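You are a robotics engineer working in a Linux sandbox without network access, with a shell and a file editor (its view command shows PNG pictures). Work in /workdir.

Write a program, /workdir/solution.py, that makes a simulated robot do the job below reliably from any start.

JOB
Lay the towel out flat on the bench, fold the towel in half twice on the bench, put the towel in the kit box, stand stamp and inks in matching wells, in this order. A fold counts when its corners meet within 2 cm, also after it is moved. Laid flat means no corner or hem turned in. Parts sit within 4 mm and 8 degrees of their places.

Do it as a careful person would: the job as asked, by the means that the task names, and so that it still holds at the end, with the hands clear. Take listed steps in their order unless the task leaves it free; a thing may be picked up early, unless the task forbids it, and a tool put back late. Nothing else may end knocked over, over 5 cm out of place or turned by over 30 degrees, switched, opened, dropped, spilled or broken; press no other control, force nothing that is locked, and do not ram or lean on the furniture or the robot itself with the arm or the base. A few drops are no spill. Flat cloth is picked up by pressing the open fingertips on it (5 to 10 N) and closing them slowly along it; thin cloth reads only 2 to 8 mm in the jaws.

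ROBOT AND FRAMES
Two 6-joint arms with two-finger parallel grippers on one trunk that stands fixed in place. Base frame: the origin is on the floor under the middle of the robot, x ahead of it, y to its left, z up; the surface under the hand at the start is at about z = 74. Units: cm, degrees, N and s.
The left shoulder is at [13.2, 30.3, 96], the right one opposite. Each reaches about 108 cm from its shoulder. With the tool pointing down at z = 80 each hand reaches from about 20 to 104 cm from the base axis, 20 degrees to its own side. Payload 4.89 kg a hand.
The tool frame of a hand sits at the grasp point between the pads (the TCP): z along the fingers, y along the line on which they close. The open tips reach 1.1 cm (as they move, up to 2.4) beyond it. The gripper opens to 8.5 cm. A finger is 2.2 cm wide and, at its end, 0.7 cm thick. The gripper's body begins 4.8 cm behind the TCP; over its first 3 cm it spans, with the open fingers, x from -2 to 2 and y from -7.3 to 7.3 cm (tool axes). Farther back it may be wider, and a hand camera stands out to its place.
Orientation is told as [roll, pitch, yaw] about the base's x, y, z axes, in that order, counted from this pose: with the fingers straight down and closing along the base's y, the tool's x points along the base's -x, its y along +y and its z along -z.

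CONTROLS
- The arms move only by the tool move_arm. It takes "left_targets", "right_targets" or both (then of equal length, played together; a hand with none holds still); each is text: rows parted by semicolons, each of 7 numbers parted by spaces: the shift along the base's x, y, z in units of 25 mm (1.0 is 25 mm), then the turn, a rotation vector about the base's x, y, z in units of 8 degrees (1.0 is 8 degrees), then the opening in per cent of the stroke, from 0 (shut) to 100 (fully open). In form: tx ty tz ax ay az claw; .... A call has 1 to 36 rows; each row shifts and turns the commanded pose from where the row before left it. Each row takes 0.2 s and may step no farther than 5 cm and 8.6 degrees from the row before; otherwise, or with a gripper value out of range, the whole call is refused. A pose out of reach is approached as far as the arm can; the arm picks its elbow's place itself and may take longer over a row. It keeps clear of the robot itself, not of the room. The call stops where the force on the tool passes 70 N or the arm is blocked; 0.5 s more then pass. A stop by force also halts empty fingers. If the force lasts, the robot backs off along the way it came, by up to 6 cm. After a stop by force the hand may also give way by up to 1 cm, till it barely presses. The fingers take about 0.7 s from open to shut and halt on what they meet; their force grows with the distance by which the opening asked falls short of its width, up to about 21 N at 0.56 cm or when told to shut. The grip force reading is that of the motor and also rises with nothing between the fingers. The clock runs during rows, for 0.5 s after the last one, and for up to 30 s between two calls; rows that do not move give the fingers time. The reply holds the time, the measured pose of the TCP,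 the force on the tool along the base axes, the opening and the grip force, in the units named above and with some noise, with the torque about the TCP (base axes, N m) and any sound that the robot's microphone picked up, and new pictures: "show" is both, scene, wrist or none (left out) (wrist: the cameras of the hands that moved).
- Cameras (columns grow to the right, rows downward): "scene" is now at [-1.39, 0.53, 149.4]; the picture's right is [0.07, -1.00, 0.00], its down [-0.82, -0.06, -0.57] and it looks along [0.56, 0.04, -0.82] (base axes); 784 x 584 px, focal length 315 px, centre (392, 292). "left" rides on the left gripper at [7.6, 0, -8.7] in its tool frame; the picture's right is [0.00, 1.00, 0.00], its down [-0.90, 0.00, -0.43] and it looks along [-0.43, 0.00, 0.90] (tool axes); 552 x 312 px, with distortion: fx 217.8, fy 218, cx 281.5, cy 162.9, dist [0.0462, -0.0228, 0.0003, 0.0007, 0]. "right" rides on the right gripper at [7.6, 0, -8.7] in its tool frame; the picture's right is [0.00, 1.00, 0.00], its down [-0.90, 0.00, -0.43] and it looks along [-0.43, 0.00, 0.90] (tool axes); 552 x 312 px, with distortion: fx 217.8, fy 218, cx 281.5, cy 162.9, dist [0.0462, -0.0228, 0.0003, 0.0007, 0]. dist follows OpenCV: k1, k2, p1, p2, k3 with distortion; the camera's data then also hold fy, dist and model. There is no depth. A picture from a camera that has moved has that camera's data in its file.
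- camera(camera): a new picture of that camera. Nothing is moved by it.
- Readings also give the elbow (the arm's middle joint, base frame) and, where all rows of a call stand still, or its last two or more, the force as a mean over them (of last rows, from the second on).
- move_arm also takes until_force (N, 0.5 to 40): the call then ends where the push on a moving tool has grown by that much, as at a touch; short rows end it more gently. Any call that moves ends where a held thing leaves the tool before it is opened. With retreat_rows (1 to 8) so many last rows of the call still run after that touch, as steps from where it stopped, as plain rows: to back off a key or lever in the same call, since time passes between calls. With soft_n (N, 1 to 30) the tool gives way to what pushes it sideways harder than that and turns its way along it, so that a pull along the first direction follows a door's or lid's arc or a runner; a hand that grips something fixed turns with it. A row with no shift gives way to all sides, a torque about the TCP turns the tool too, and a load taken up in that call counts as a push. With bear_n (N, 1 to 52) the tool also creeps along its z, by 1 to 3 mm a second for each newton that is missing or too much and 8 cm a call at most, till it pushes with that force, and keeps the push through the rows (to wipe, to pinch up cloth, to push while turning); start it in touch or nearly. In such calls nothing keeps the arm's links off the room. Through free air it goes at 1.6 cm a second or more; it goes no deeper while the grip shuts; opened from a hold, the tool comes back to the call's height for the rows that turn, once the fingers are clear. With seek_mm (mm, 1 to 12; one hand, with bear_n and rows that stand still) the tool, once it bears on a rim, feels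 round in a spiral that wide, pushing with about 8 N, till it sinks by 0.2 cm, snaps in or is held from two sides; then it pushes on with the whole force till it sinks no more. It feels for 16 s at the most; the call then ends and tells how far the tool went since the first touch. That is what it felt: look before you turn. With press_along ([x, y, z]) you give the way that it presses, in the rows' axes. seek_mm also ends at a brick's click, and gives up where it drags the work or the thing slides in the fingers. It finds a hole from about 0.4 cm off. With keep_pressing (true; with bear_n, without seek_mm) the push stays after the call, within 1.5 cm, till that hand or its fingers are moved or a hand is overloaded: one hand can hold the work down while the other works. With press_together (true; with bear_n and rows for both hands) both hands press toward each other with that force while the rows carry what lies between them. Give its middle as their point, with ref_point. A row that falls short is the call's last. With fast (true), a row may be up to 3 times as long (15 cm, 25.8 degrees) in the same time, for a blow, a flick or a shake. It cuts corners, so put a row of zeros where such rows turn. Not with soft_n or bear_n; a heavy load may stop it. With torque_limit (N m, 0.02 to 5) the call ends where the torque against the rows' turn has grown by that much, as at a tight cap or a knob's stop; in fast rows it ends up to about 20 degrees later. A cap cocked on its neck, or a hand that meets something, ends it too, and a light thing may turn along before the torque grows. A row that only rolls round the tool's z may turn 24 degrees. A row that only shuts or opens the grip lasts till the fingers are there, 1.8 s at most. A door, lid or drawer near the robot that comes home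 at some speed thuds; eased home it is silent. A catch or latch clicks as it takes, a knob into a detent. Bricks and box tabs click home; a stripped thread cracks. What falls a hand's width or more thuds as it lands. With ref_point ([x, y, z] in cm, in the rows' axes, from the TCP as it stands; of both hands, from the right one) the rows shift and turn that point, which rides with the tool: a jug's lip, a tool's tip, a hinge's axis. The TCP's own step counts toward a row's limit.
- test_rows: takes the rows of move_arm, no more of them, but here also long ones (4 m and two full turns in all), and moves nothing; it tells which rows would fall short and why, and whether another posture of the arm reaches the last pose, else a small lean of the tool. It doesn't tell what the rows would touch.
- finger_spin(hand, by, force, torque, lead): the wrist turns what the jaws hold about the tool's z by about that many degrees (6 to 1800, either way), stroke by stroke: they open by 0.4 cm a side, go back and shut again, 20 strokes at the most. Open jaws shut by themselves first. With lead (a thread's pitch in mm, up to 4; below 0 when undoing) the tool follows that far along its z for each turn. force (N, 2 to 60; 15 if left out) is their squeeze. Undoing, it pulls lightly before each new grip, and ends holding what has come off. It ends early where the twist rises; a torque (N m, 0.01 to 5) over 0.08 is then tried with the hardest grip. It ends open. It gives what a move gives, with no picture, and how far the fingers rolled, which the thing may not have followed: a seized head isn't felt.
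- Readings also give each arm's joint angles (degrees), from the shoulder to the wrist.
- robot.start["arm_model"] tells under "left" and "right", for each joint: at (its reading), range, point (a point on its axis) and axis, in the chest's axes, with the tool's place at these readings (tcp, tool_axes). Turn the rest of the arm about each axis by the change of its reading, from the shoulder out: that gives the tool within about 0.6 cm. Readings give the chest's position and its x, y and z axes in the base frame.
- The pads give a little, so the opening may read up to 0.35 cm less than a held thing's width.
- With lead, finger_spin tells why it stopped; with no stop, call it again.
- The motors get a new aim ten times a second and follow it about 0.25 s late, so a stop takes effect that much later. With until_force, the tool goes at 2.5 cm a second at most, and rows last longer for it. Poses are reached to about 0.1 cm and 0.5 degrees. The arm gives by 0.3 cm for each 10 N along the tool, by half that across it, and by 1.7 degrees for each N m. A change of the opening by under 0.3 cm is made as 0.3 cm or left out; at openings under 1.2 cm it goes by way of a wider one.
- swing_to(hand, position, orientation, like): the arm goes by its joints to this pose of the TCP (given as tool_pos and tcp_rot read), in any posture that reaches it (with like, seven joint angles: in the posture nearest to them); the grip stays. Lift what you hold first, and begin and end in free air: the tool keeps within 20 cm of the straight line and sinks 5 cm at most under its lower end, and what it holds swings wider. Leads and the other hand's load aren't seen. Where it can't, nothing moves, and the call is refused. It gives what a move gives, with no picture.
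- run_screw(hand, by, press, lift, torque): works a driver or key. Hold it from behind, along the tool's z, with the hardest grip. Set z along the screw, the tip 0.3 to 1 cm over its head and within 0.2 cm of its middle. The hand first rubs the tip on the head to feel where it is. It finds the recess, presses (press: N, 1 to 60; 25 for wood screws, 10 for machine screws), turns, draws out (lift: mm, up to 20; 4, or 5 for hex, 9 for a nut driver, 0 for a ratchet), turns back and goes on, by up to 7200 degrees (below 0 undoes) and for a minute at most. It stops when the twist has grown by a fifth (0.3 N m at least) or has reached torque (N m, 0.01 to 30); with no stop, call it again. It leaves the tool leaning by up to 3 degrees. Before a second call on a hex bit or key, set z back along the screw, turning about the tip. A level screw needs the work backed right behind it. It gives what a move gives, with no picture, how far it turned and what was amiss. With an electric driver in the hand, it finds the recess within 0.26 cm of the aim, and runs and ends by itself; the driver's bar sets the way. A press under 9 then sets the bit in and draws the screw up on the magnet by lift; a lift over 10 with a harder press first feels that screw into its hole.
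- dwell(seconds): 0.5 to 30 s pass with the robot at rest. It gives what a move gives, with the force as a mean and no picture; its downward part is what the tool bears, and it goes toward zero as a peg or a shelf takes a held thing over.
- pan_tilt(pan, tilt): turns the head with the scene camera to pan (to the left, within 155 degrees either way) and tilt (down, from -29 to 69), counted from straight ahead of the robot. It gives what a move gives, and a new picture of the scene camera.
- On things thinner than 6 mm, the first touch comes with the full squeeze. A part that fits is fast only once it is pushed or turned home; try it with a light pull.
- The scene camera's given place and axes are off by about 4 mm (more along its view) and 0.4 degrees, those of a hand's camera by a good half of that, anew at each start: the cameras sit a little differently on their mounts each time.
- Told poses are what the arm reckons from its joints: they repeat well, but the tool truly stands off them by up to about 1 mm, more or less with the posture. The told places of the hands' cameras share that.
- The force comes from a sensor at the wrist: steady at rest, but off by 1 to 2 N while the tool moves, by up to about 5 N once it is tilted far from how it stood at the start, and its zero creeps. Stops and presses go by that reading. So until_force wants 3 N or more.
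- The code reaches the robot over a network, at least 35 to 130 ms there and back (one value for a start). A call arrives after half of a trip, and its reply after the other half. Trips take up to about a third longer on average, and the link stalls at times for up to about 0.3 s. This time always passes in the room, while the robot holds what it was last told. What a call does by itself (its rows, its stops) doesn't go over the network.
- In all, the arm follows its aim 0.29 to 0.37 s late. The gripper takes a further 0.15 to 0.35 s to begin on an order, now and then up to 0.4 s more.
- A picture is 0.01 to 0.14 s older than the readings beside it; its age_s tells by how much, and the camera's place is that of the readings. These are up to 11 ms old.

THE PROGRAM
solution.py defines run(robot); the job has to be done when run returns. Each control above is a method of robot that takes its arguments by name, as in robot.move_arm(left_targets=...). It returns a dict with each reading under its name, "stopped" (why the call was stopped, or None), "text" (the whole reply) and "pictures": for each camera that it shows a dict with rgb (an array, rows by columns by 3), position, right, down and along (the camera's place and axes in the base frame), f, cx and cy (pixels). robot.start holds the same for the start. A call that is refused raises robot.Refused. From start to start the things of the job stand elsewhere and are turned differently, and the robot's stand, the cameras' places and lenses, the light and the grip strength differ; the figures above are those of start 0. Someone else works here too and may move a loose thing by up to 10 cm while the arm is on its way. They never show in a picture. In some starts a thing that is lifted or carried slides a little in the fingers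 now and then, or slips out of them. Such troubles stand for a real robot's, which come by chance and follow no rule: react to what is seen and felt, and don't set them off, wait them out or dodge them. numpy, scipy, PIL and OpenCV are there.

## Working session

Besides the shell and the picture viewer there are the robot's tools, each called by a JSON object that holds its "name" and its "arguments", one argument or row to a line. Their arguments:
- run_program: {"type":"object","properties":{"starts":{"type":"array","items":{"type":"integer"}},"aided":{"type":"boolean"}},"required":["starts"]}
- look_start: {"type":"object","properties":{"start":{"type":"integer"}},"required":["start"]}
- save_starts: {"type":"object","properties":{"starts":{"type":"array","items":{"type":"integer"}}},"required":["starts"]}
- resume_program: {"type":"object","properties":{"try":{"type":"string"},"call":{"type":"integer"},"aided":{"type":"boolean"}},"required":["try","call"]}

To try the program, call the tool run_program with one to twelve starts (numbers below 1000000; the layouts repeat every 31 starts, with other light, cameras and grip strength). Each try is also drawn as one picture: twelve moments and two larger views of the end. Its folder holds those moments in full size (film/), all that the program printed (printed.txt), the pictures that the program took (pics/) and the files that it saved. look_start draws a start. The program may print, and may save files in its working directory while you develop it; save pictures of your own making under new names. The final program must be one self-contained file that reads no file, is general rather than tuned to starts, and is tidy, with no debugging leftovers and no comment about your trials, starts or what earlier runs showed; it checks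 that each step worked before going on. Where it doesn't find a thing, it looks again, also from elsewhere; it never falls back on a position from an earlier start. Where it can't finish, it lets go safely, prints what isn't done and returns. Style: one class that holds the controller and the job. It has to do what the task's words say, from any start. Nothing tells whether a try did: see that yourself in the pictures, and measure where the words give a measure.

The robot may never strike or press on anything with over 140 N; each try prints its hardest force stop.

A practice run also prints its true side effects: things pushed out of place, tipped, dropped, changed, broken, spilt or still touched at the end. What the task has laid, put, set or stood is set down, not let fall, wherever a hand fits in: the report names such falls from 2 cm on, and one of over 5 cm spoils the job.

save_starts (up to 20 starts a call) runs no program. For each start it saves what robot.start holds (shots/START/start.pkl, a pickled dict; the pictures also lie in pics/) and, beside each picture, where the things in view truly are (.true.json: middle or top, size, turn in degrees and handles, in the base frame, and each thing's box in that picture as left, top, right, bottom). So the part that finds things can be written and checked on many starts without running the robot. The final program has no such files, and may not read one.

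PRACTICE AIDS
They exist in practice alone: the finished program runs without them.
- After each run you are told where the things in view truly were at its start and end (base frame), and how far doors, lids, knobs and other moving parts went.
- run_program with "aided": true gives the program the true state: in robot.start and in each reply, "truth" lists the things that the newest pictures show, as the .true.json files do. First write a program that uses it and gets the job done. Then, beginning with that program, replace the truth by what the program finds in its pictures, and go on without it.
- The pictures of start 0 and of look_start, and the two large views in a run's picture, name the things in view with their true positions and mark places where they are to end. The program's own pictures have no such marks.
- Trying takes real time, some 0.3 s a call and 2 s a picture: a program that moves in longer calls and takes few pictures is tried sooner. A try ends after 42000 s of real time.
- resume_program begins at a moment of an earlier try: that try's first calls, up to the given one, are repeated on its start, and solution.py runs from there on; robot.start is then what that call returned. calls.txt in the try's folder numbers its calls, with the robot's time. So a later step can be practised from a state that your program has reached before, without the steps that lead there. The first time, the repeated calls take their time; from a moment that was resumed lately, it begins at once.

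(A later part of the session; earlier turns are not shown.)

```bash
cd /workdir && cat > dev/pin.py <<'E'
# all corner pinches: how the corner lay before, how deep it sits in the jaws after
import sys,glob,re; sys.path.insert(0,'dev'); from t5 import *
from scipy.spatial.transform import Rotation as Ro
def pinches(*runs):
  rows=[]
  for run in sorted((r for a in runs for r in glob.glob('runs/'+a+'*'))):
    try: R={r[0]:r for r in recs(run)}; L=open(run+'/log.txt').read()
    except Exception: continue
    K=lambda n:np.array(R[int(n)][3]['towel']['own_corners'])
    def tip(n,h):
        s=R[int(n)][2]; T=Ro.from_euler('xyz',s[h+'_tcp_rot'],degrees=True); return np.array(s[h+'_tool_pos'])+T.apply([0,0,-2.4]),T
    for m in re.finditer(r'>> pinch (\d+)([^\n]*)',L):
        n=int(m[1]); hs=[h for h in('left','right') if ' '+h[0]+' w' in m[2]]
        if 'towel' not in R[n][3]: continue
        b=n-3-len(hs); t=R[b][3]['towel']
        if np.linalg.norm(K(b)[0]-K(b)[3])<7 and np.linalg.norm(K(b)[1]-K(b)[2])<7: continue
        for h in hs:
            p,T=tip(n,h); i=np.linalg.norm(K(n)-p,axis=1).argmin(); q,_=tip(n-2,h); out=(q-p)[:2]; out/=np.linalg.norm(out)
            d=T.inv().apply(K(n)[i]-p); rel=(K(b)[i]-p)[:2]
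            rows.append(dict(run=run[5:].replace('start',''),n=n,h=h[0],open=t['lies_open'],z=K(b)[i,2]-74.1,zt=K(n-2)[i,2]-74.1,reach=rel@out,side=rel@[-out[1],out[0]],bite=R[n-2][2][h+'_grip_width']-0.8,w=R[n][2][h+'_grip_width'],depth=d[2],lat=d[0],c=int(i),lean=np.degrees(np.arccos(T.as_matrix()[2,2]))))
  return rows
if __name__=='__main__':
  rows=[r for r in pinches(*sys.argv[1:]) if abs(r['reach']-r['bite'])<0.9 and abs(r['side'])<2.6]
  print(len(rows))
  for lo,hi in((2,3),(3,6)):
   for a,b in((-1,.05),(.05,.35),(.35,.75),(.75,1.25),(1.25,9)):
    for cs in((0,2),(1,3)):
      s=[r for r in rows if lo<r['bite']<hi and a<r['z']<=b and r['c'] in cs]
      if s: print('bite',lo,'z',a,'c',cs,len(s),'flange %.0f%%'%(100*np.mean([r['depth']>.55 for r in s])),' '.join('%.1f'%x for x in np.percentile([r['depth'] for r in s],[10,30,50,70,90])),'w',' '.join('%.2f'%x for x in np.percentile([r['w'] for r in s],[10,50,90])))
E
python dev/pin.py 02 03
```

```text
676
bite 2 z -1 c (0, 2) 153 flange 7% -1.1 -0.8 -0.1 0.1 0.4 w 0.00 0.16 0.25
bite 2 z -1 c (1, 3) 72 flange 14% -0.6 -0.1 -0.0 0.2 0.6 w 0.16 0.23 0.29
bite 2 z 0.05 c (0, 2) 43 flange 28% -1.2 -0.1 0.1 0.4 1.2 w 0.00 0.16 0.24
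bite 2 z 0.05 c (1, 3) 23 flange 57% -0.1 0.3 0.6 0.7 0.9 w 0.15 0.20 0.26
bite 2 z 0.35 c (0, 2) 38 flange 55% -0.0 0.3 0.6 0.8 1.2 w 0.08 0.16 0.21
bite 2 z 0.35 c (1, 3) 38 flange 79% 0.4 0.6 0.8 1.1 1.5 w 0.15 0.20 0.26
bite 2 z 0.75 c (0, 2) 31 flange 58% -0.4 0.1 0.6 1.1 1.4 w 0.00 0.17 0.21
bite 2 z 0.75 c (1, 3) 32 flange 97% 0.7 0.9 1.1 1.4 1.8 w 0.17 0.20 0.28
bite 2 z 1.25 c (0, 2) 47 flange 79% -0.1 0.8 1.1 1.4 1.8 w 0.00 0.19 0.28
bite 2 z 1.25 c (1, 3) 24 flange 88% 0.4 1.2 1.7 2.0 2.2 w 0.16 0.20 0.28
bite 3 z -1 c (0, 2) 66 flange 30% -0.2 0.0 0.2 0.5 1.2 w 0.19 0.24 0.30
bite 3 z -1 c (1, 3) 11 flange 9% -0.7 0.0 0.1 0.1 0.2 w 0.19 0.27 0.36
bite 3 z 0.05 c (0, 2) 23 flange 57% -0.4 0.2 0.8 1.0 1.3 w 0.16 0.23 0.32
bite 3 z 0.05 c (1, 3) 5 flange 0% -0.1 -0.0 0.0 0.1 0.3 w 0.22 0.32 0.46
bite 3 z 0.35 c (0, 2) 14 flange 79% 0.2 0.8 1.1 1.2 1.6 w 0.16 0.23 0.31
bite 3 z 0.35 c (1, 3) 4 flange 100% 0.7 0.7 0.8 1.0 1.7 w 0.28 0.33 0.33
bite 3 z 0.75 c (0, 2) 25 flange 88% 0.3 1.3 1.4 1.8 2.6 w 0.19 0.24 0.47
bite 3 z 0.75 c (1, 3) 7 flange 86% 0.6 1.0 1.1 1.1 1.2 w 0.21 0.27 0.33
bite 3 z 1.25 c (0, 2) 17 flange 88% 0.5 1.3 1.5 2.2 2.8 w 0.19 0.23 0.38
bite 3 z 1.25 c (1, 3) 3 flange 100% 1.9 1.9 1.9 2.0 2.1 w 0.23 0.25 0.25
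```

```bash
cd /workdir && cat > dev/rel.py <<'E'
# releases of two corners: where the corner was in the jaws and where it landed, from the fingertips
import sys,glob,re; sys.path.insert(0,'dev'); from t5 import *; from pin import pinches
from scipy.spatial.transform import Rotation as Ro
P=pinches(*sys.argv[1:]); rows=[]
for run in sorted((r for a in sys.argv[1:] for r in glob.glob('runs/'+a+'*'))):
    try: R={r[0]:r for r in recs(run)}; L=open(run+'/log.txt').read()
    except Exception: continue
    K=lambda n:np.array(R[int(n)][3]['towel']['own_corners'])
    def tip(n,h):
        s=R[int(n)][2]; T=Ro.from_euler('xyz',s[h+'_tcp_rot'],degrees=True); return np.array(s[h+'_tool_pos'])+T.apply([0,0,-2.4]),T
    for m in re.finditer(r'\n(\d+) t\d+ r\d+ \S*(spread|fold_lengthwise)/carry[^\n]*\n(?:(?![^\n]*carry)[^\n]*\n){1,14}?(\d+) [^\n]*shake_off/lift',L):
        a,b=int(m[1]),int(m[3])
        for h in('left','right'):
            p,T=tip(a,h); i=np.linalg.norm(K(a)-p,axis=1).argmin(); d=T.inv().apply(K(a)[i]-p)
            if p[2]>76 or np.linalg.norm(d)>3: continue
            g=[r for r in P if r['run']==run[5:].replace('start','') and r['n']<a and r['h']==h[0]]
            if not g or abs(g[-1]['reach']-g[-1]['bite'])>.9: continue
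            out=T.apply([0,1,0])[:2]; out*=-np.sign(out[0])/np.linalg.norm(out); e=(K(b)[i]-p)[:2]
            rows.append(dict(g[-1],depth=d[2],along=e@out,z=K(b)[i,2]-74.1,diag=abs(out[1])>.45,lat=abs(d[0])))
for diag in(1,0):
 for lo,hi in((2,3),(3,6)):
  for a,b in((-3,.55),(.55,1.25),(1.25,4)):
   for cs in((0,2),(1,3)):
    s=sorted([r for r in rows if r['diag']==diag and lo<r['bite']<hi and a<r['depth']<=b and r['c'] in cs],key=lambda r:r['w'])
    if s: print('diag' if diag else 'hem','bite',lo,'depth',a,cs,' '.join('%d:%.1f/%.1f'%(100*r['w'],r['along'],r['z']) for r in s[::1+len(s)//16]))
E
python dev/rel.py 03
```

```text
diag bite 2 depth -3 (0, 2) 15:1.0/0.0 16:2.5/0.5 16:0.6/0.7 16:1.6/2.1 19:2.3/0.0 19:-0.3/0.4 20:1.3/1.6 20:-1.0/0.0 20:1.0/1.7 21:1.4/0.9 22:1.9/0.0 25:0.9/0.0 26:2.0/1.5 28:3.3/0.0
diag bite 2 depth -3 (1, 3) 16:1.2/1.0 16:0.9/0.8 19:0.5/1.1 20:1.3/0.0 20:0.7/0.9 23:0.1/0.7 23:0.6/0.8 23:0.2/0.9 24:-1.3/0.0 25:1.2/1.4 25:1.1/1.0 26:1.0/1.0 28:1.6/1.1 30:-1.7/0.2
diag bite 2 depth 0.55 (0, 2) 15:1.8/1.4 16:1.5/2.0 16:-1.7/2.5 16:0.9/2.7 16:5.5/0.0 17:0.2/0.0 19:1.9/1.2 19:1.5/0.0 20:0.5/2.0 21:2.5/0.7 21:1.1/1.1 23:2.5/0.0
diag bite 2 depth 0.55 (1, 3) 16:0.3/1.2 16:-0.5/2.0 16:0.9/0.0 19:1.7/1.0 19:1.8/0.9 20:0.7/1.2 20:0.7/1.1 21:0.6/1.3 21:-1.7/1.7 24:1.5/0.8 24:0.5/0.0 24:1.2/0.7 28:1.3/0.0 28:2.2/0.7
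diag bite 2 depth 1.25 (0, 2) 16:1.4/0.0 16:2.1/0.7 17:1.9/3.0 19:2.6/2.0 19:2.3/0.6 20:3.3/1.7 20:1.5/0.1 21:2.6/0.4 22:1.5/2.5 25:2.0/0.9 28:4.3/0.0 108:2.8/0.2
diag bite 2 depth 1.25 (1, 3) 16:-1.4/1.4 16:0.2/2.7 16:2.1/0.0 19:2.6/0.4 19:2.5/0.1 20:2.6/0.0 20:1.7/0.4 20:2.6/0.0 21:2.3/0.0 21:1.7/0.1 24:2.9/1.5 26:2.0/1.2 26:1.5/1.1 28:0.8/2.2 28:2.3/0.7
diag bite 3 depth -3 (0, 2) 16:2.3/0.0 16:1.4/1.5 18:2.7/1.3 19:3.4/0.0 19:1.9/1.4 19:1.3/1.6 20:-0.2/0.7 20:2.3/1.1 23:1.2/4.8 24:1.6/2.9 26:1.3/2.0 28:0.9/0.7 28:2.8/1.4 31:0.1/0.0 35:2.5/0.0
diag bite 3 depth -3 (1, 3) 19:0.4/1.8 19:0.2/0.8 26:1.1/1.1 26:1.8/1.1 28:1.1/2.1 28:1.5/0.0 32:2.0/1.6 32:0.7/1.1
diag bite 3 depth 0.55 (0, 2) 16:1.9/2.1 16:1.7/0.5 19:3.7/0.0 20:2.8/1.1 20:3.1/1.3 21:4.1/1.3 23:2.7/1.2 24:3.6/0.2 25:2.9/0.7 28:2.3/1.3 36:3.4/1.4 65:1.2/2.1 109:2.2/0.0
diag bite 3 depth 0.55 (1, 3) 16:5.5/1.3 18:3.2/0.4 25:1.5/1.3 28:1.9/1.6 33:2.9/1.6 33:1.3/1.3
diag bite 3 depth 1.25 (0, 2) 16:2.3/0.0 19:3.2/0.8 19:3.6/0.0 19:5.8/0.0 20:3.6/0.8 22:3.3/1.1 23:0.3/0.0 28:3.0/1.8 80:2.1/1.4
diag bite 3 depth 1.25 (1, 3) 24:1.5/0.9 25:3.6/0.0 25:2.1/0.4 26:3.1/0.2 27:3.1/1.1
hem bite 2 depth -3 (0, 2) 16:1.0/1.8 16:1.1/0.0 20:0.4/1.3 21:0.1/0.0 25:1.7/1.3 25:2.1/1.2 25:-0.9/2.7 26:0.6/0.0
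hem bite 2 depth -3 (1, 3) 16:1.4/1.9 16:0.5/0.7 17:1.0/0.5 20:2.3/1.1 21:2.7/1.3 23:4.5/1.4 25:0.9/1.9 25:3.7/0.0 25:0.8/1.2 25:-3.3/0.4 28:0.7/1.7 28:0.7/1.9
hem bite 2 depth 0.55 (0, 2) 19:1.7/1.1 21:-1.1/2.3 25:3.1/0.5
hem bite 2 depth 0.55 (1, 3) 16:2.0/1.7 23:1.5/1.5 25:1.9/0.9 25:1.6/0.9 25:-1.4/1.6
hem bite 2 depth 1.25 (0, 2) 16:1.3/0.0 17:1.3/0.7 19:1.4/0.4 20:1.5/0.5 22:-1.4/1.9 23:3.2/0.1 25:-2.0/1.5 25:2.9/1.0 25:3.1/1.0
hem bite 2 depth 1.25 (1, 3) 17:0.3/0.9 17:2.0/0.3 17:1.3/0.5 22:2.8/0.0
hem bite 3 depth -3 (0, 2) 20:3.3/1.3 25:0.7/2.8 44:5.1/0.8
hem bite 3 depth -3 (1, 3) 26:0.2/0.0 27:3.8/1.2 36:4.1/1.1 40:-0.4/1.9
hem bite 3 depth 0.55 (0, 2) 22:1.2/3.6 22:4.0/0.5 25:3.8/0.7
hem bite 3 depth 0.55 (1, 3) 28:2.1/1.1
hem bite 3 depth 1.25 (0, 2) 25:4.1/1.2 28:3.0/1.8 32:5.0/0.0
```

```bash
cd /workdir && for s in 1 9 17 22; do echo == $s; grep -h "GAP \(f2.pin\|f2.hold\|f2.rel\|f2.br\|bx.rel\)" runs/038_start$s/log.txt | sed -E 's/>> GAP //; s/01\/23.*02\/13 [0-9.]+ [0-9.]+//' | cut -c1-130; done; cat dev/f1.py | head -20; ls runs/038_start22/pics | head -70 | tr '\n' ' '
```

```text
== 1
f2.pin 176 03/12 1.4 2.2 [-1.1, 0.5, -0.8] [-0.8, -0.0, -2.1] top 4.5
f2.hold 179 03/12 1.4 2.7  [[0.0,0.0,0.0],[0.4,-4.4,4.0],[0.9,-3.8,1.4],[1.1,-0.5,0.8]] top 4.3
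f2.rel 184 03/12 1.5 1.8  [[0.0,0.0,0.0],[0.0,-2.0,0.9],[0.8,-3.6,0.9],[1.1,-0.5,0.9]] top 2.9
f2.br 188 03/12 1.2 1.9  [[0.0,0.0,0.0],[-0.2,-1.9,0.2],[0.7,-3.5,0.5],[1.1,-0.4,0.4]] top 2.6
bx.rel 216 03/12 3.2 1.3  [[4.9,0.1,3.2],[1.1,0.6,2.0],[0.0,0.0,1.7],[2.1,-0.5,4.7]] top 5.5
== 9
f2.pin 130 03/12 3.3 2.0 [-2.5, -1.7, -1.3] [-0.7, -1.3, 1.3] top 4.9
f2.hold 133 03/12 3.4 2.0  [[-1.3,-4.7,3.2],[-0.8,-1.3,1.4],[0.0,0.0,0.1],[2.0,-3.9,3.5]] top 4.2
f2.rel 138 03/12 3.1 1.9  [[-1.7,-0.5,1.5],[-1.3,-1.0,0.9],[0.0,0.0,0.0],[1.2,-1.3,0.9]] top 3.3
f2.br 142 03/12 2.8 1.8  [[-1.8,-0.1,0.8],[-1.6,-0.7,0.5],[0.0,0.0,0.0],[0.9,-0.7,0.7]] top 3.2
== 17
f2.pin 240 03/12 2.9 2.0 [0.3, -0.7, -2.8] [0.8, 0.7, -1.7] top 5.1
f2.hold 243 03/12 2.8 2.0  [[1.0,-8.2,1.7],[0.0,0.0,0.0],[-0.8,-0.7,1.7],[2.6,-8.4,4.0]] top 4.1
f2.rel 248 03/12 2.9 1.4  [[-1.2,-2.9,2.0],[0.0,0.0,0.0],[-1.1,-0.2,0.8],[-0.9,-0.2,1.0]] top 3.6
f2.br 252 03/12 1.6 1.3  [[-1.5,-1.4,1.8],[0.0,0.0,0.0],[-1.1,0.0,0.6],[-1.4,-0.0,1.0]] top 2.9
== 22
f2.pin 135 03/12 2.8 0.5 [-2.6, -0.1, -0.9] [0.0, 0.1, -0.5] top 5.4
f2.hold 139 03/12 2.2 0.5  [[1.1,6.7,3.4],[0.0,0.0,0.2],[0.0,0.0,0.7],[2.7,5.2,3.8]] top 6.2
f2.rel 144 03/12 5.0 0.5  [[0.3,2.8,3.3],[0.0,0.0,0.0],[0.0,-0.1,0.5],[1.6,-1.7,1.6]] top 4.6
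f2.br 148 03/12 2.2 0.3  [[-0.1,-1.1,1.8],[0.0,0.0,0.0],[0.1,0.0,0.3],[1.7,-2.0,0.8]] top 2.4
bx.rel 177 03/12 2.8 0.6  [[-0.1,-0.7,2.6],[0.5,0.3,1.6],[0.0,0.0,1.4],[0.5,1.9,3.5]] top 3.6
f2.pin 297 03/12 0.6 3.2 [-0.3, -0.5, 0.0] [0.7, -0.4, -3.1] top 5.0
f2.hold 300 03/12 0.7 7.5  [[0.0,0.0,0.0],[2.5,-6.7,2.0],[1.0,0.6,2.7],[0.3,0.6,0.0]] top 4.0
f2.rel 305 03/12 0.7 1.2  [[0.0,0.0,0.0],[0.2,0.4,1.2],[0.6,1.0,0.2],[0.3,0.6,0.0]] top 3.5
f2.br 309 03/12 0.6 0.9  [[0.0,0.0,0.0],[-0.3,1.4,0.7],[0.4,1.3,0.1],[0.3,0.5,0.0]] top 2.4
bx.rel 336 03/12 0.4 1.4  [[1.3,-0.5,4.5],[0.0,0.0,4.3],[0.9,-0.5,5.2],[1.2,-0.7,4.8]] top 5.3
# fold 1: per hand: width, depth of the corner in the jaws, fingertip inset (ahead, aside), top corner minus bottom corner (outward) at release and at the end
import sys,glob,re; sys.path.insert(0,'dev'); from off import *
j=job(0); f=lambda v:' '.join('%5.1f'%x for x in v); A=[]
for run in sorted((r for a in sys.argv[1:] for r in glob.glob('runs/'+a+'*'))):
    R={r[0]:r for r in recs(run)}; L=open(run+'/log.txt').read()
    for m in re.finditer(r'(\d+) t\d+ r\d+ \S*fold_lengthwise/release/set_jaws.*?GAP f1.rel (\d+).*?GAP f2.see (\d+)',L,re.S):
        n,rel,end=map(int,m.groups()); pin=int(re.findall(r'GAP f1.pin (\d+)',L[:m.start()])[-1]); K0,K1,K2=(np.array(R[i][3]['towel']['own_corners']) for i in(pin,rel,end))
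        for h in HANDS:
            j.state.update(R[pin][2]); p0=j.pose(h); t=np.linalg.norm(K0-p0[:3],axis=1).argmin(); b=3-t
            j.state.update(R[n-1][2]); p=j.pose(h); aside=j.unit((K0[b]-K0[b^1])[:2]); ahead=j.leftward(aside)*SIDE[h]; M=np.array([[*ahead,0],[*aside,0],[0,0,1]])
            row=[10*j.width(h),-(K0[t]-p0[:3])@j.fingers_of(p0),np.hypot(*p0[4:6]),-p[4:6]@j.unit(ahead+aside),*(M@(p[:3]-K0[b]))[:2],*M@(K1[t]-K1[b]),*M@(K2[t]-K2[b])]; A.append(row)
            print(run[5:].replace('start','').ljust(7),h[0],f(row[:4]),'|',f(row[4:6]),'|',f(row[6:9]),'|',f(row[9:]))
print('median   ',f(np.median(A,axis=0)))
000_left.json 000_left.png 000_right.json 000_right.png 000_scene.json 000_scene.png 001_left.json 001_left.png 002_right.json 002_right.png 003_scene.json 003_scene.png 005_scene.json 005_scene.png 006_left.json 006_left.png 007_right.json 007_right.png 009_right.json 009_right.png 012_left.json 012_left.png 014_left.json 014_left.png 033_left.json 033_left.png 036_left.json 036_left.png 038_left.json 038_left.png 039_right.json 039_right.png 063_left.json 063_left.png 065_left.json 065_left.png 068_left.json 068_left.png 069_right.json 069_right.png 088_left.json 088_left.png 094_left.json 094_left.png 095_right.json 095_right.png 097_left.json 097_left.png 098_right.json 098_right.png 104_left.json 104_left.png 107_left.json 107_left.png 108_right.json 108_right.png 110_left.json 110_left.png 111_right.json 111_right.png 117_left.json 117_left.png 119_left.json 119_left.png 120_right.json 120_right.png 123_left.json 123_left.png 124_right.json 124_right.png 
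```

```bash
cd /workdir && cat > dev/pp.py <<'E'
# pp.py TAG RUN... : the hand pictures taken just before each GAP line with that tag
import sys,glob,re,cv2,numpy as np
T=[]
for run in [r for a in sys.argv[2:] for r in sorted(glob.glob('runs/'+a))]:
    L=open(run+'/log.txt').read().split('\n'); pics=sorted(p for p in glob.glob(run+'/pics/*.png') if '/000_' not in p and 'scene' not in p)
    cams=[i for i,l in enumerate(L) if re.match(r'\d+ t\d+ r\d+ \S* ?(left|right) ',l)]
    for i,l in enumerate(L):
        if re.match('>> GAP ('+sys.argv[1]+')',l):
            for k,c in enumerate(cams):
                if i-3<c<i and all(x in cams for x in range(c,i)):
                    im=cv2.imread(pics[k])[40:,60:-60]; cv2.putText(im,run[14:]+l[6:18],(3,14),0,.5,(0,0,255)); T.append(im)
c=4; T+=[T[0]*0]*(-len(T)%c); cv2.imwrite('tmp/a.png',np.vstack([np.hstack(T[i:i+c]) for i in range(0,len(T),c)]))
E
rm -f tmp/a.png; python dev/pp.py 'f2.(pin|hold|rel|br)' 038_start1 038_start9 038_start22
```

```text
(no output)
```

View /workdir/tmp/a.png

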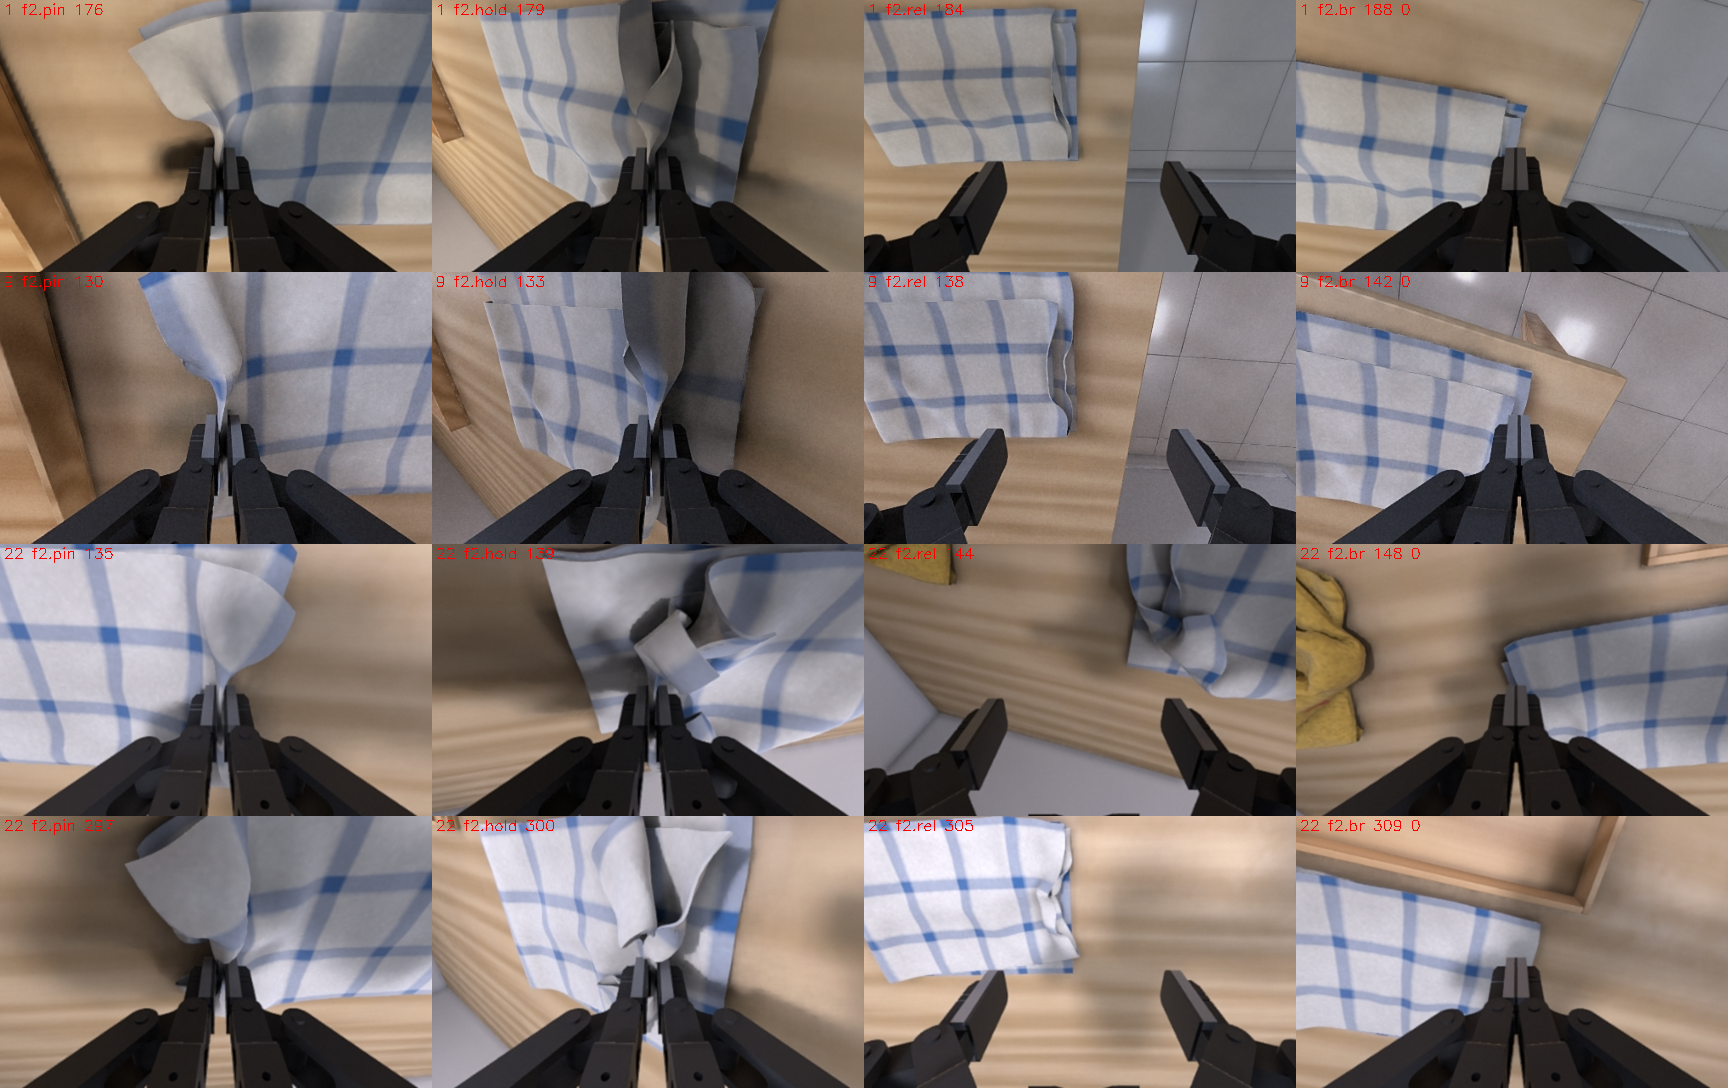

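```bash
cd /workdir && cat > dev/f2.py <<'E'
# fold 2: along the strip, + is beyond the bottom end: fingertips at hold, shift of the top half (2 x middle) at release and brush, moved corners at the end
import sys,glob,re; sys.path.insert(0,'dev'); from t5 import *
from scipy.spatial.transform import Rotation as Ro
np.set_printoptions(precision=1,suppress=True)
for run in sorted((r for a in sys.argv[1:] for r in glob.glob('runs/'+a+'*'))):
    try: R={r[0]:r for r in recs(run)}; L=open(run+'/log.txt').read()
    except Exception: continue
    K=lambda n:np.array(R[n][3]['towel']['own_corners']); C=lambda n:np.array(R[n][3]['towel']['centre'])
    def tip(n,h):
        s=R[n][2]; T=Ro.from_euler('xyz',s[h+'_tcp_rot'],degrees=True); return np.array(s[h+'_tool_pos'])+T.apply([0,0,-2.4]),T
    for m in re.finditer(r"GAP f2.see (\d+)(?:(?!f2.see|FLAT).)*?GAP f2.pin (\d+)[^\n]*\n>> w \('(.)', ([\d.]+), ([\d.]+)(?:(?!f2.see|FLAT).)*?GAP f2.hold (\d+).*?GAP f2.rel (\d+).*?GAP bx.see (\d+)",L,re.S):
        see,pin,hold,rel,end=map(int,m.group(1,2,6,7,8)); h='left' if m[3]=='l' else 'right'
        o=np.argsort(np.linalg.norm(K(end)-K(see),axis=1)); st,mv=o[:2],o[2:]; st=st[np.argsort(K(see)[st,2])]; mv=mv[np.argsort(-K(see)[mv,2])]
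        u=K(see)[st].mean(0)-K(see)[mv].mean(0); u[2]=0; Ls=np.linalg.norm(u); u/=Ls; v=np.cross([0,0,1],u); v*=-np.sign(v[0]); b=K(end)[st[0]]
        print(run[5:].replace('start','').ljust(7),m[3],m[4],'L %.1f bite %.1f tip %.1f slope %d'%(Ls,(tip(pin,h)[0]-K(see)[mv].mean(0))@u,(tip(hold,h)[0]-K(hold)[st].mean(0))@u,np.degrees(np.arcsin(tip(hold,h)[1].apply([0,0,1])@u))),'mid',np.array([(C(n)-K(n)[st].mean(0))@u for n in(hold,rel,end)]),'along',(K(end)[[st[1],*mv]]-b)@u,'side',(K(end)[[st[1],*mv]]-b)@v,'z',K(end)[[*st,*mv],2]-74.1)
E
python dev/f2.py 02 03 | sed -E "s/ +/ /g; s/\[ /[/g"; python - <<'E'
import sys; sys.path.insert(0,'/workdir/dev'); import os; os.chdir('/workdir')
from t5 import *
R=list(recs('runs/038_start22')); print(R[150][3]['towel'])
E
```

```text
034_16 r 0.93 L 46.7 bite 4.7 tip -2.2 slope 34 mid [-10.7 -10.4 -10.3] along [0.6 2.3 0.6] side [-0.2 0.3 2. ] z [0. 0.2 0.3 0.7]
034_16 l 0.61 L 46.8 bite 4.6 tip -2.5 slope 8 mid [-10.6 -10.4 -10.4] along [0.2 0.8 1.6] side [0.4 0.8 1. ] z [0.3 0.2 0.8 0.7]
034_17 l 0.31 L 46.0 bite 4.2 tip -3.0 slope 35 mid [-10.6 -10.6 -10.5] along [0.3 1.1 1.3] side [-4.7 -4.6 -0.7] z [0. 0.3 0.2 0.1]
034_22 r 1.04 L 46.4 bite 4.5 tip -2.2 slope 35 mid [-12.4 -12.6 -12.3] along [0. -23. 3.3] side [1.2 -4.2 1.3] z [0. 0. 0.7 0. ]
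034_29 l 0.36 L 46.4 bite 3.9 tip -2.9 slope 35 mid [-10.8 -10.6 -10.6] along [0.4 1.5 1.3] side [-0.3 -0.3 0.2] z [0.2 0.2 0. 1. ]
034_4 l 0.32 L 45.6 bite 3.4 tip -3.0 slope 34 mid [-11.1 -10.9 -11.1] along [1.5 2.3 -0.2] side [-0.6 -3.9 1.3] z [0.2 0.8 0.1 0. ]
034_7 l 0.35 L 46.3 bite 3.6 tip -2.7 slope 35 mid [-10.6 -10.5 -10.6] along [0.6 2.4 0.2] side [-0.3 -0.7 0.8] z [0.4 0.4 0. 0.4]
034_9 l 0.68 L 46.6 bite 4.1 tip -2.3 slope 34 mid [-10.7 -10.5 -10.6] along [1.2 1.9 -0.2] side [-1.2 -4.7 -0.7] z [0.1 0.8 0.6 1.1]
034_9 l 0.36 L 46.5 bite 3.9 tip -2.4 slope 35 mid [-10.4 -10.2 -10.2] along [-0.9 2.2 1.2] side [-0. -0.4 0.4] z [0. 0.2 0. 0.6]
038_0 r 0.4 L 46.8 bite 4.7 tip -3.3 slope 34 mid [-11.1 -10.8 -10.8] along [0.6 0.3 1.3] side [-3.3 -1.5 1.4] z [0. 0. 0.5 0.7]
038_1 l 0.42 L 46.8 bite 4.1 tip -4.3 slope 35 mid [-11.7 -11.6 -11.7] along [-0.4 -3.5 -1.9] side [-1.1 -0.7 0.2] z [0. 0.4 0.5 0.2]
038_17 l 0.73 L 46.1 bite 4.1 tip -3.8 slope 35 mid [-11.2 -11.3 -11.3] along [0. -0. -1.4] side [1.1 1.4 1.5] z [0. 0.6 1. 1.8]
038_22 l 0.36 L 46.7 bite 4.3 tip -3.4 slope 10 mid [-10.9 -11. -10.4] along [0. 1.1 2. ] side [-0.1 0.1 -1.7] z [0. 0.3 1.8 0.8]
038_22 l 0.53 L 46.8 bite 3.9 tip -3.6 slope 35 mid [-11. -10.8 -10.7] along [-0.5 0.8 0.9] side [0.3 -0.1 0.6] z [0. 0. 0.1 0.7]
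038_29 r 0.4 L 46.4 bite 4.4 tip -2.9 slope 34 mid [-10.7 -10.5 -10.5] along [-1.2 0.5 -0.3] side [-6.7 -3.2 0.4] z [0. 0.4 0.3 1.2]
038_4 l 0.28 L 45.4 bite 2.8 tip -4.4 slope 34 mid [-12. -11.9 -11.5] along [0.1 0.8 -0.9] side [-3.4 1.3 -4.2] z [0.5 0.2 0. 1. ]
038_9 l 0.44 L 46.4 bite 3.9 tip -3.5 slope 35 mid [-11.1 -11.1 -11.2] along [-0.6 -0.8 0. ] side [1.6 -0.9 1.8] z [0. 0.5 0.7 0.8]
{'name': 'towel', 'centre': [82.6, -12.5, 74.5], 'corners': [[74.4, -1.0, 74.3], [74.0, -24.1, 75.9], [90.9, -24.6, 75.2], [91.6, -1.0, 74.1]], 'top_z': 76.4, 'own_corners': [[74.0, -24.1, 75.9], [74.1, -23.0, 74.1], [74.2, -23.0, 74.4], [75.8, -25.0, 74.9]], 'lies_open': 0.26}
```

```bash
cd /workdir && sed -n '/def viewpoint/,$p' src/20_see.py | head -40; cat src/30_survey.py | sed -n '1,200p'
```

```text
    def viewpoint(self, hand, target, distance, yaws):
        """The most upright pose whose camera has the target in view, clear of the fingers."""
        outward = self.unit(target[:2] - self.arms[hand].base[:2])
        for lean in range(0, 75, 3):
            for yaw in yaws:
                pose = self.at(target, 0.0, yaw, lean * outward)
                sight, mount = self.turn_of(pose).apply([[0.15, 0, -0.99], CAMERA_MOUNT])
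                pose[:3] = np.append(target[:2], BENCH_Z) - distance * sight - mount
                pose[2] = max(pose[2], BENCH_Z + 9)
                if self.comfortable(hand, pose):
                    return pose
        return pose

    # ------------------------------------------------------------------ the bench

    def survey(self):
        self.bench = self.map_room()
        self.towel_near = self.bench.towel
        self.find_kit(self.bench.kit)
        self.mark_obstacles()
        self.site = self.choose_site()

    def map_room(self):
        """Map the bench with all cameras, from more places until it shows the towel and the kit."""
        pictures = {camera: [self.picture(camera)] for camera in (*HANDS, "scene")}
        for ahead, spread, pan in ((60.0, 0.0, 25.0), (66.0, 12.0, -25.0), (52.0, -8.0, 50.0)):
            places = {hand: (ahead, self.robot.start[hand + "_tool_pos"][1] + 6) for hand in HANDS}
            places["left"] += np.array([0, spread])
            self.travel({hand: self.at(places[hand], BENCH_Z + 42, -70 * SIDE[hand])
                         for hand in HANDS}, opening=STROKE)
            reply = self.call("pan_tilt", pan=pan, tilt=48.0)
            pictures["scene"].append(self.prepared("scene", reply["pictures"]["scene"]))
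            for hand in HANDS:
                pictures[hand].append(self.picture(hand))
                self.calibrate(hand, pictures[hand])
            bench = self.map_bench(sum(pictures.values(), []))
            if bench.towel is not None and bench.kit is not None:
                return bench
        raise RuntimeError("the towel or the kit is nowhere to be seen")

    def map_bench(self, pictures):
        """Join pictures into a top view: the bench top, the towel, the kit and other things."""
        grid = self.grid(ROOM, 0.5, BENCH_Z)
        seen, cold, vivid, inked = (np.zeros(grid.points.shape[:2]) for _ in range(4))
        for picture in pictures:
            rgb, valid = self.sample(picture, grid.points)
            rgb = cv2.GaussianBlur(rgb, (0, 0), 0.7)
            warmth = self.warmth(rgb)
            seen += valid
            cold += valid & (warmth < WOOD_WARMTH - 0.18)
            vivid += valid & (warmth > WOOD_WARMTH + 0.35)
            inked += valid & (np.maximum(self.ink_strength(rgb, "red"),
                                         self.ink_strength(rgb, "green")) > 0)
        wooden = self.largest(self.tidied((seen > 0) & (cold <= 0.25 * seen), 7))
        inside = self.inside_edges(grid, wooden)
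        heap = self.largest(self.tidied((inside > 1.5) & (cold > 0.6 * seen), 2))
        kit = (inked > 0) & (inside > 1.5)
        return SimpleNamespace(
            grid=grid, inside=inside,
            clutter=self.tidied((vivid > 0.5 * seen) & (inside > 1.5), 2),
            towel=grid.points[heap][:, :2].mean(axis=0) if heap.sum() > 250 else None,
            kit=np.median(grid.points[kit][:, :2], axis=0) if kit.sum() > 40 else None)

    def inside_edges(self, grid, wooden):
        """For each cell, how far it lies inside the rectangle that fits the wooden top."""
        if not wooden.any():
            return np.zeros(wooden.shape)
        points = grid.points[..., :2]
        rim = points[wooden & ~ndimage.binary_erosion(wooden)]
        rim = rim[(rim[:, 0] < ROOM[1] - 2) & (rim[:, 1] > ROOM[2] + 2)]

        def crowding(angle):
            counts = [np.bincount((rim @ self.toward(angle + turn) + 300).astype(int))
                      for turn in (0, 90)]
            return sum((count ** 2).sum() for count in counts)

        angle = max(np.arange(-45, 45, 0.5), key=crowding)
        inside = points[..., 0] - ROOM[0] - 5
        for turn in (0, 90, 180, 270):
            way = self.toward(angle + turn)
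            counts, edges = np.histogram(points[wooden] @ way, np.arange(-200.25, 200, 0.5))
            counts = ndimage.uniform_filter1d(counts.astype(float), 3)
            edge = edges[1:][counts > 0.3 * np.percentile(counts[counts > 1], 75)].max()
            inside = np.minimum(inside, edge - points @ way + 1.2 * min(way[0], 0))
        return inside

    def round_things(self, picture, grid, ink, radius, hollow):
        """Middles of an ink's rings (hollow) or caps that a picture shows on a level plane."""
        rgb, valid = self.sample(picture, grid.points)
        strength = cv2.GaussianBlur(self.ink_strength(rgb, ink), (0, 0), 0.08 / grid.cell)
        mask = ((strength > 0) & valid).astype(np.float32)
        reach = int((radius + 0.7) / grid.cell)
        distance = grid.cell * np.hypot(*np.mgrid[-reach:reach + 1, -reach:reach + 1])
        filled = (distance < radius - 0.1) & (distance > (radius - 0.55) * hollow - 0.01)
        around = (distance > radius + 0.25) & (distance < radius + 0.7)
        core = distance < 1.3
        kernel = filled / filled.sum() - 0.6 * around / around.sum() - hollow * core / core.sum()
        match = cv2.filter2D(mask, -1, kernel.astype(np.float32), borderType=cv2.BORDER_CONSTANT)
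        match = cv2.GaussianBlur(match, (0, 0), 0.1 / grid.cell)
        best = np.unravel_index(match.argmax(), match.shape)
        return grid.points[best][:2] if match[best] > (0.45 if hollow else 0.62) else None

    def box_in(self, picture, near):
        """The kit box, placed by its rings or the pots in them; None unless three show."""
        low, high = (self.grid_around(near, 28, 0.1, z) for z in (WELL_Z, TRAY_Z + POT_HEIGHT - 0.4))
        rings = {rank: self.round_things(picture, high, ink, CAP_RADIUS, False) if ink in self.done
                 else self.round_things(picture, low, ink, RING_RADIUS, True)
                 for rank, ink in enumerate(INKS)}
        rings = {rank: ring for rank, ring in rings.items() if ring is not None}
        if len(rings) < 3:
            return None
        slope, first = np.polyfit(list(rings), list(rings.values()), 1)
        if (abs(np.linalg.norm(slope) - WELL_PITCH) > 0.3
                or any(self.gap(first + rank * slope, ring) > 0.4 for rank, ring in rings.items())):
            return None
        along = -self.unit(slope)
        across = self.leftward(along)
        middle = first + 1.5 * slope
        wells = {ink: middle + (1.5 - rank) * WELL_PITCH * along for rank, ink in enumerate(INKS)}
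        wells["stamp"] = wells["red"] + STAMP_PITCH * along
        centre = wells["yellow"] + 0.2 * along + 10.9 * across
        return SimpleNamespace(along=along, across=across, wells=wells, centre=centre,
                               bay=centre + 3.3 * across)

    def views_over(self, near):
        """Pictures of the bench round a point, by the right hand from one place after another."""
        for aside, distance, yaw in (((0, 0), 40, 90), ((0, -10), 50, 90), ((-6, 4), 46, 45),
                                     ((6, 10), 54, 90)):
            self.travel({"right": self.viewpoint("right", near + aside, distance, [yaw])})
            yield self.picture("right")

    def find_kit(self, near):
        """Place the box and the pots; the stamp is first looked for amid the pots."""
        for picture in self.views_over(near):
            self.box = self.box or self.box_in(picture, near)
            grid = self.grid_around(near, 32, 0.1, TRAY_Z + POT_HEIGHT)
            for ink in INKS:
                cap = self.round_things(picture, grid, ink, CAP_RADIUS, False)
                if cap is not None:
                    self.parts.setdefault(ink, cap)
            if self.box and len(self.parts) == len(INKS):
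                self.parts["stamp"] = np.median(list(self.parts.values()), axis=0)
                return
        raise RuntimeError("the kit box or a pot was not found")

    def find_box(self):
        near = self.box.wells["yellow"]
        for picture in self.views_over(near):
            box = self.box_in(picture, near)
            if box:
                self.box = box
                return
        raise RuntimeError("the kit box was not found")

    def depth_in_box(self, points):
        axes = np.column_stack([self.box.along, self.box.across])
        return BOX_HALF - np.abs((points[..., :2] - self.box.centre) @ axes).max(axis=-1)

    def depth_in_bay(self, points):
        axes = np.column_stack([self.box.along, self.box.across])
        return (BAY_HALVES - np.abs((points[..., :2] - self.box.bay) @ axes)).min(axis=-1)

    def mark_obstacles(self):
        """Add to the map how far each cell is from the box, the tray and other things."""
        points = self.bench.grid.points[..., :2]
        taken = self.bench.clutter | (self.depth_in_box(points) > 0)
        pots = np.array(list(self.parts.values()))
        axes = np.linalg.svd(pots - pots.mean(axis=0))[2].T
        taken |= ((points @ axes > (pots @ axes).min(axis=0) - [2.8, 3.5])
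                  & (points @ axes < (pots @ axes).max(axis=0) + [2.8, 3.5])).all(axis=2)
        self.bench.clear = self.bench.grid.cell * (ndimage.distance_transform_edt(~taken)
                                                   - ndimage.distance_transform_edt(taken))

    def clearance(self, points):
        return self.read(self.bench.grid, self.bench.clear, points)

    def on_bench(self, points):
        return self.read(self.bench.grid, self.bench.inside, points)

    def elbow_room(self, points):
        """How far a fingertip on the bench is from other things, or from slipping off its edge."""
        return np.minimum(self.clearance(points), self.on_bench(points) + 1.2)

    def choose_site(self):
        """The free part of the bench where both hands get at the spread towel best."""
        centres = self.bench.grid.points[::2, ::2, :2].reshape(-1, 2)
        centres = centres[np.minimum(self.clearance(centres), self.on_bench(centres)) > 16]
        if not len(centres):
            raise RuntimeError("there is no room to spread the towel")
        best = None
        for angle in range(-45, 46, 5):
            ahead, left = self.toward(angle), self.toward(angle + 90)
            outline = centres[:, None] + RIM * [TOWEL_LONG, TOWEL_SHORT] @ [left, ahead]
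            margins = [self.clearance(outline).min(axis=1) - 1.5,
                       self.on_bench(outline).min(axis=1) - 3.5]
            for hand in HANDS:
                side = centres + SIDE[hand] * (TOWEL_LONG / 2 - 1) * left
                near, far = (side + way * (TOWEL_SHORT / 2 - 1) * ahead for way in (-1, 1))
                x, y = (near - self.arms[hand].base[:2]).T
                margins += [self.clearance(near) - 4.0, 31 + 29 * SIDE[hand] * np.arctan2(y, x)]
                margins += [0.6 * (103.0 - np.linalg.norm(corner - self.arms[hand].base[:2], axis=1))
                            for corner in (near, far)]
            score = -np.exp(-0.6 * np.array(margins)).sum(axis=0) - 1e-4 * abs(angle)
            if best is None or score.max() > best.score:
                best = SimpleNamespace(score=score.max(), centre=centres[score.argmax()],
                                       ahead=ahead, left=left, angle=float(angle))
        return best

    def on_site(self, ahead, left):
        return self.site.centre + ahead * self.site.ahead + left * self.site.left
```

```bash
cd /workdir && sed -n '/^178 /,/^184 /p' runs/038_start0/log.txt | cut -c1-230; echo; grep -E "^(14[0-9]|15[0-9]|16[0-9]) .*(shove|touch)" runs/038_start9/log.txt | cut -c1-150;  grep -E "^(1[6-8][0-9]) .*(shove|touch)" runs/038_start4/log.txt | cut -c1-150
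```

```text
178 t353 r803 smooth_out/scan/travel  l[107.1,17.2,90.9,-89.9,35.6,-5.6] F[-3.6,1.8,0.5] w8.6 r[106.5,-15.9,90.8,89.8,35.4,6.5] F[-0.9,0.3,-3.2] w8.51 
179 t353 r804 lay_flat/smooth_out/scan left 
180 t353 r804 lay_flat/smooth_out/scan right 
>> CORN scan 180 [[0.5,1.0,2.0,1.2],[0.1,-0.0,0.6,0.2],[-0.1,0.5,0.9,0.4],[0.0,0.1,0.8,0.3]]
>> SEEN 180 area 100 true 0.99 [34.4 46.8 34.2 47.6] [1.2 0.2 0.4 0.3] 0.9 Z [0.6 0.9 0.8 2. ] [46.3 34.2 46.6 34. ]
>> scan done 180
>> FLAT 180 353 arc 1
181 t357 r807 take/close_up/travel  l[100.8,21.5,85.2,-45.0,17.6,-3.8] F[-1.5,-0.3,0.7] w8.51 r[101.3,-19.9,85.3,45.1,17.6,3.6] F[-0.6,0.0,-1.6] w8.51 
182 t357 r808 fold_lengthwise/take/close_up left 
183 t357 r808 fold_lengthwise/take/close_up right 
>> ERR 183 the towel is not where it was
184 t359 r810 put_down/set_jaws  l[100.8,21.5,85.2,-45.0,17.6,-3.8] F[-1.3,-0.4,0.6] w3.01 r[101.3,-19.9,85.3,45.2,17.6,3.7] F[-0.5,-0.2,-1.2] w3.01 

149 t303 r900 shove/touch_down/travel  r[61.5,26.8,76.8,64.4,6.4,13.3] F[1.0,0.3,0.3] w8.09 
150 t306 r906 box_towel/shove/touch_down  r[61.5,26.9,73.7,64.0,6.8,13.6] F[-0.9,-0.2,2.5] w7.88 stopped in row 11 (right hand): the force on the tool
151 t314 r947 box_towel/shove  r[94.8,-10.5,73.6,-19.8,14.2,-4.8] F[-0.5,0.1,0.9] w7.85 
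152 t316 r959 box_towel/shove  r[98.5,-21.0,73.6,-30.1,13.0,-7.7] F[-0.8,0.9,3.8] w7.88 
153 t318 r965 box_towel/shove/lift  r[98.5,-21.1,82.5,-30.1,12.7,-7.9] F[-0.3,-0.6,0.3] w8.16 
160 t336 r978 shove/touch_down/travel  r[95.9,-17.3,76.7,7.7,15.0,2.1] F[0.0,-0.1,0.5] w8.03 
161 t338 r986 box_towel/shove/touch_down  r[96.0,-17.3,73.5,7.8,14.6,1.9] F[-0.4,0.2,1.0] w8.03 stopped in row 11 (right hand): the force on the tool 
162 t341 r1001 box_towel/shove  r[98.6,-21.1,73.4,-30.0,13.5,-7.9] F[0.5,-2.9,7.2] w8.11 
163 t342 r1006 box_towel/shove/lift  r[98.5,-21.0,82.1,-30.1,13.2,-7.4] F[0.2,-0.5,-0.6] w8.03 
168 t363 r1043 shove/touch_down/travel  l[55.6,39.0,76.8,66.0,6.0,13.8] F[0.9,0.3,0.5] w8.0 
169 t366 r1052 box_towel/shove/touch_down  l[55.6,39.1,73.6,65.9,5.9,13.8] F[-0.4,0.0,2.9] w8.04 stopped in row 11 (left hand): the force on the tool 
170 t374 r1080 box_towel/shove  l[87.8,-0.0,73.1,-23.2,13.6,-5.9] F[-0.4,2.6,2.4] w8.08 
171 t376 r1082 box_towel/shove  l[90.2,-6.4,73.1,-30.1,13.0,-7.7] F[-0.1,1.3,0.9] w8.0 
172 t378 r1083 box_towel/shove/lift  l[90.2,-6.4,82.0,-30.1,12.9,-7.8] F[0.0,1.2,-0.2] w8.0 
```

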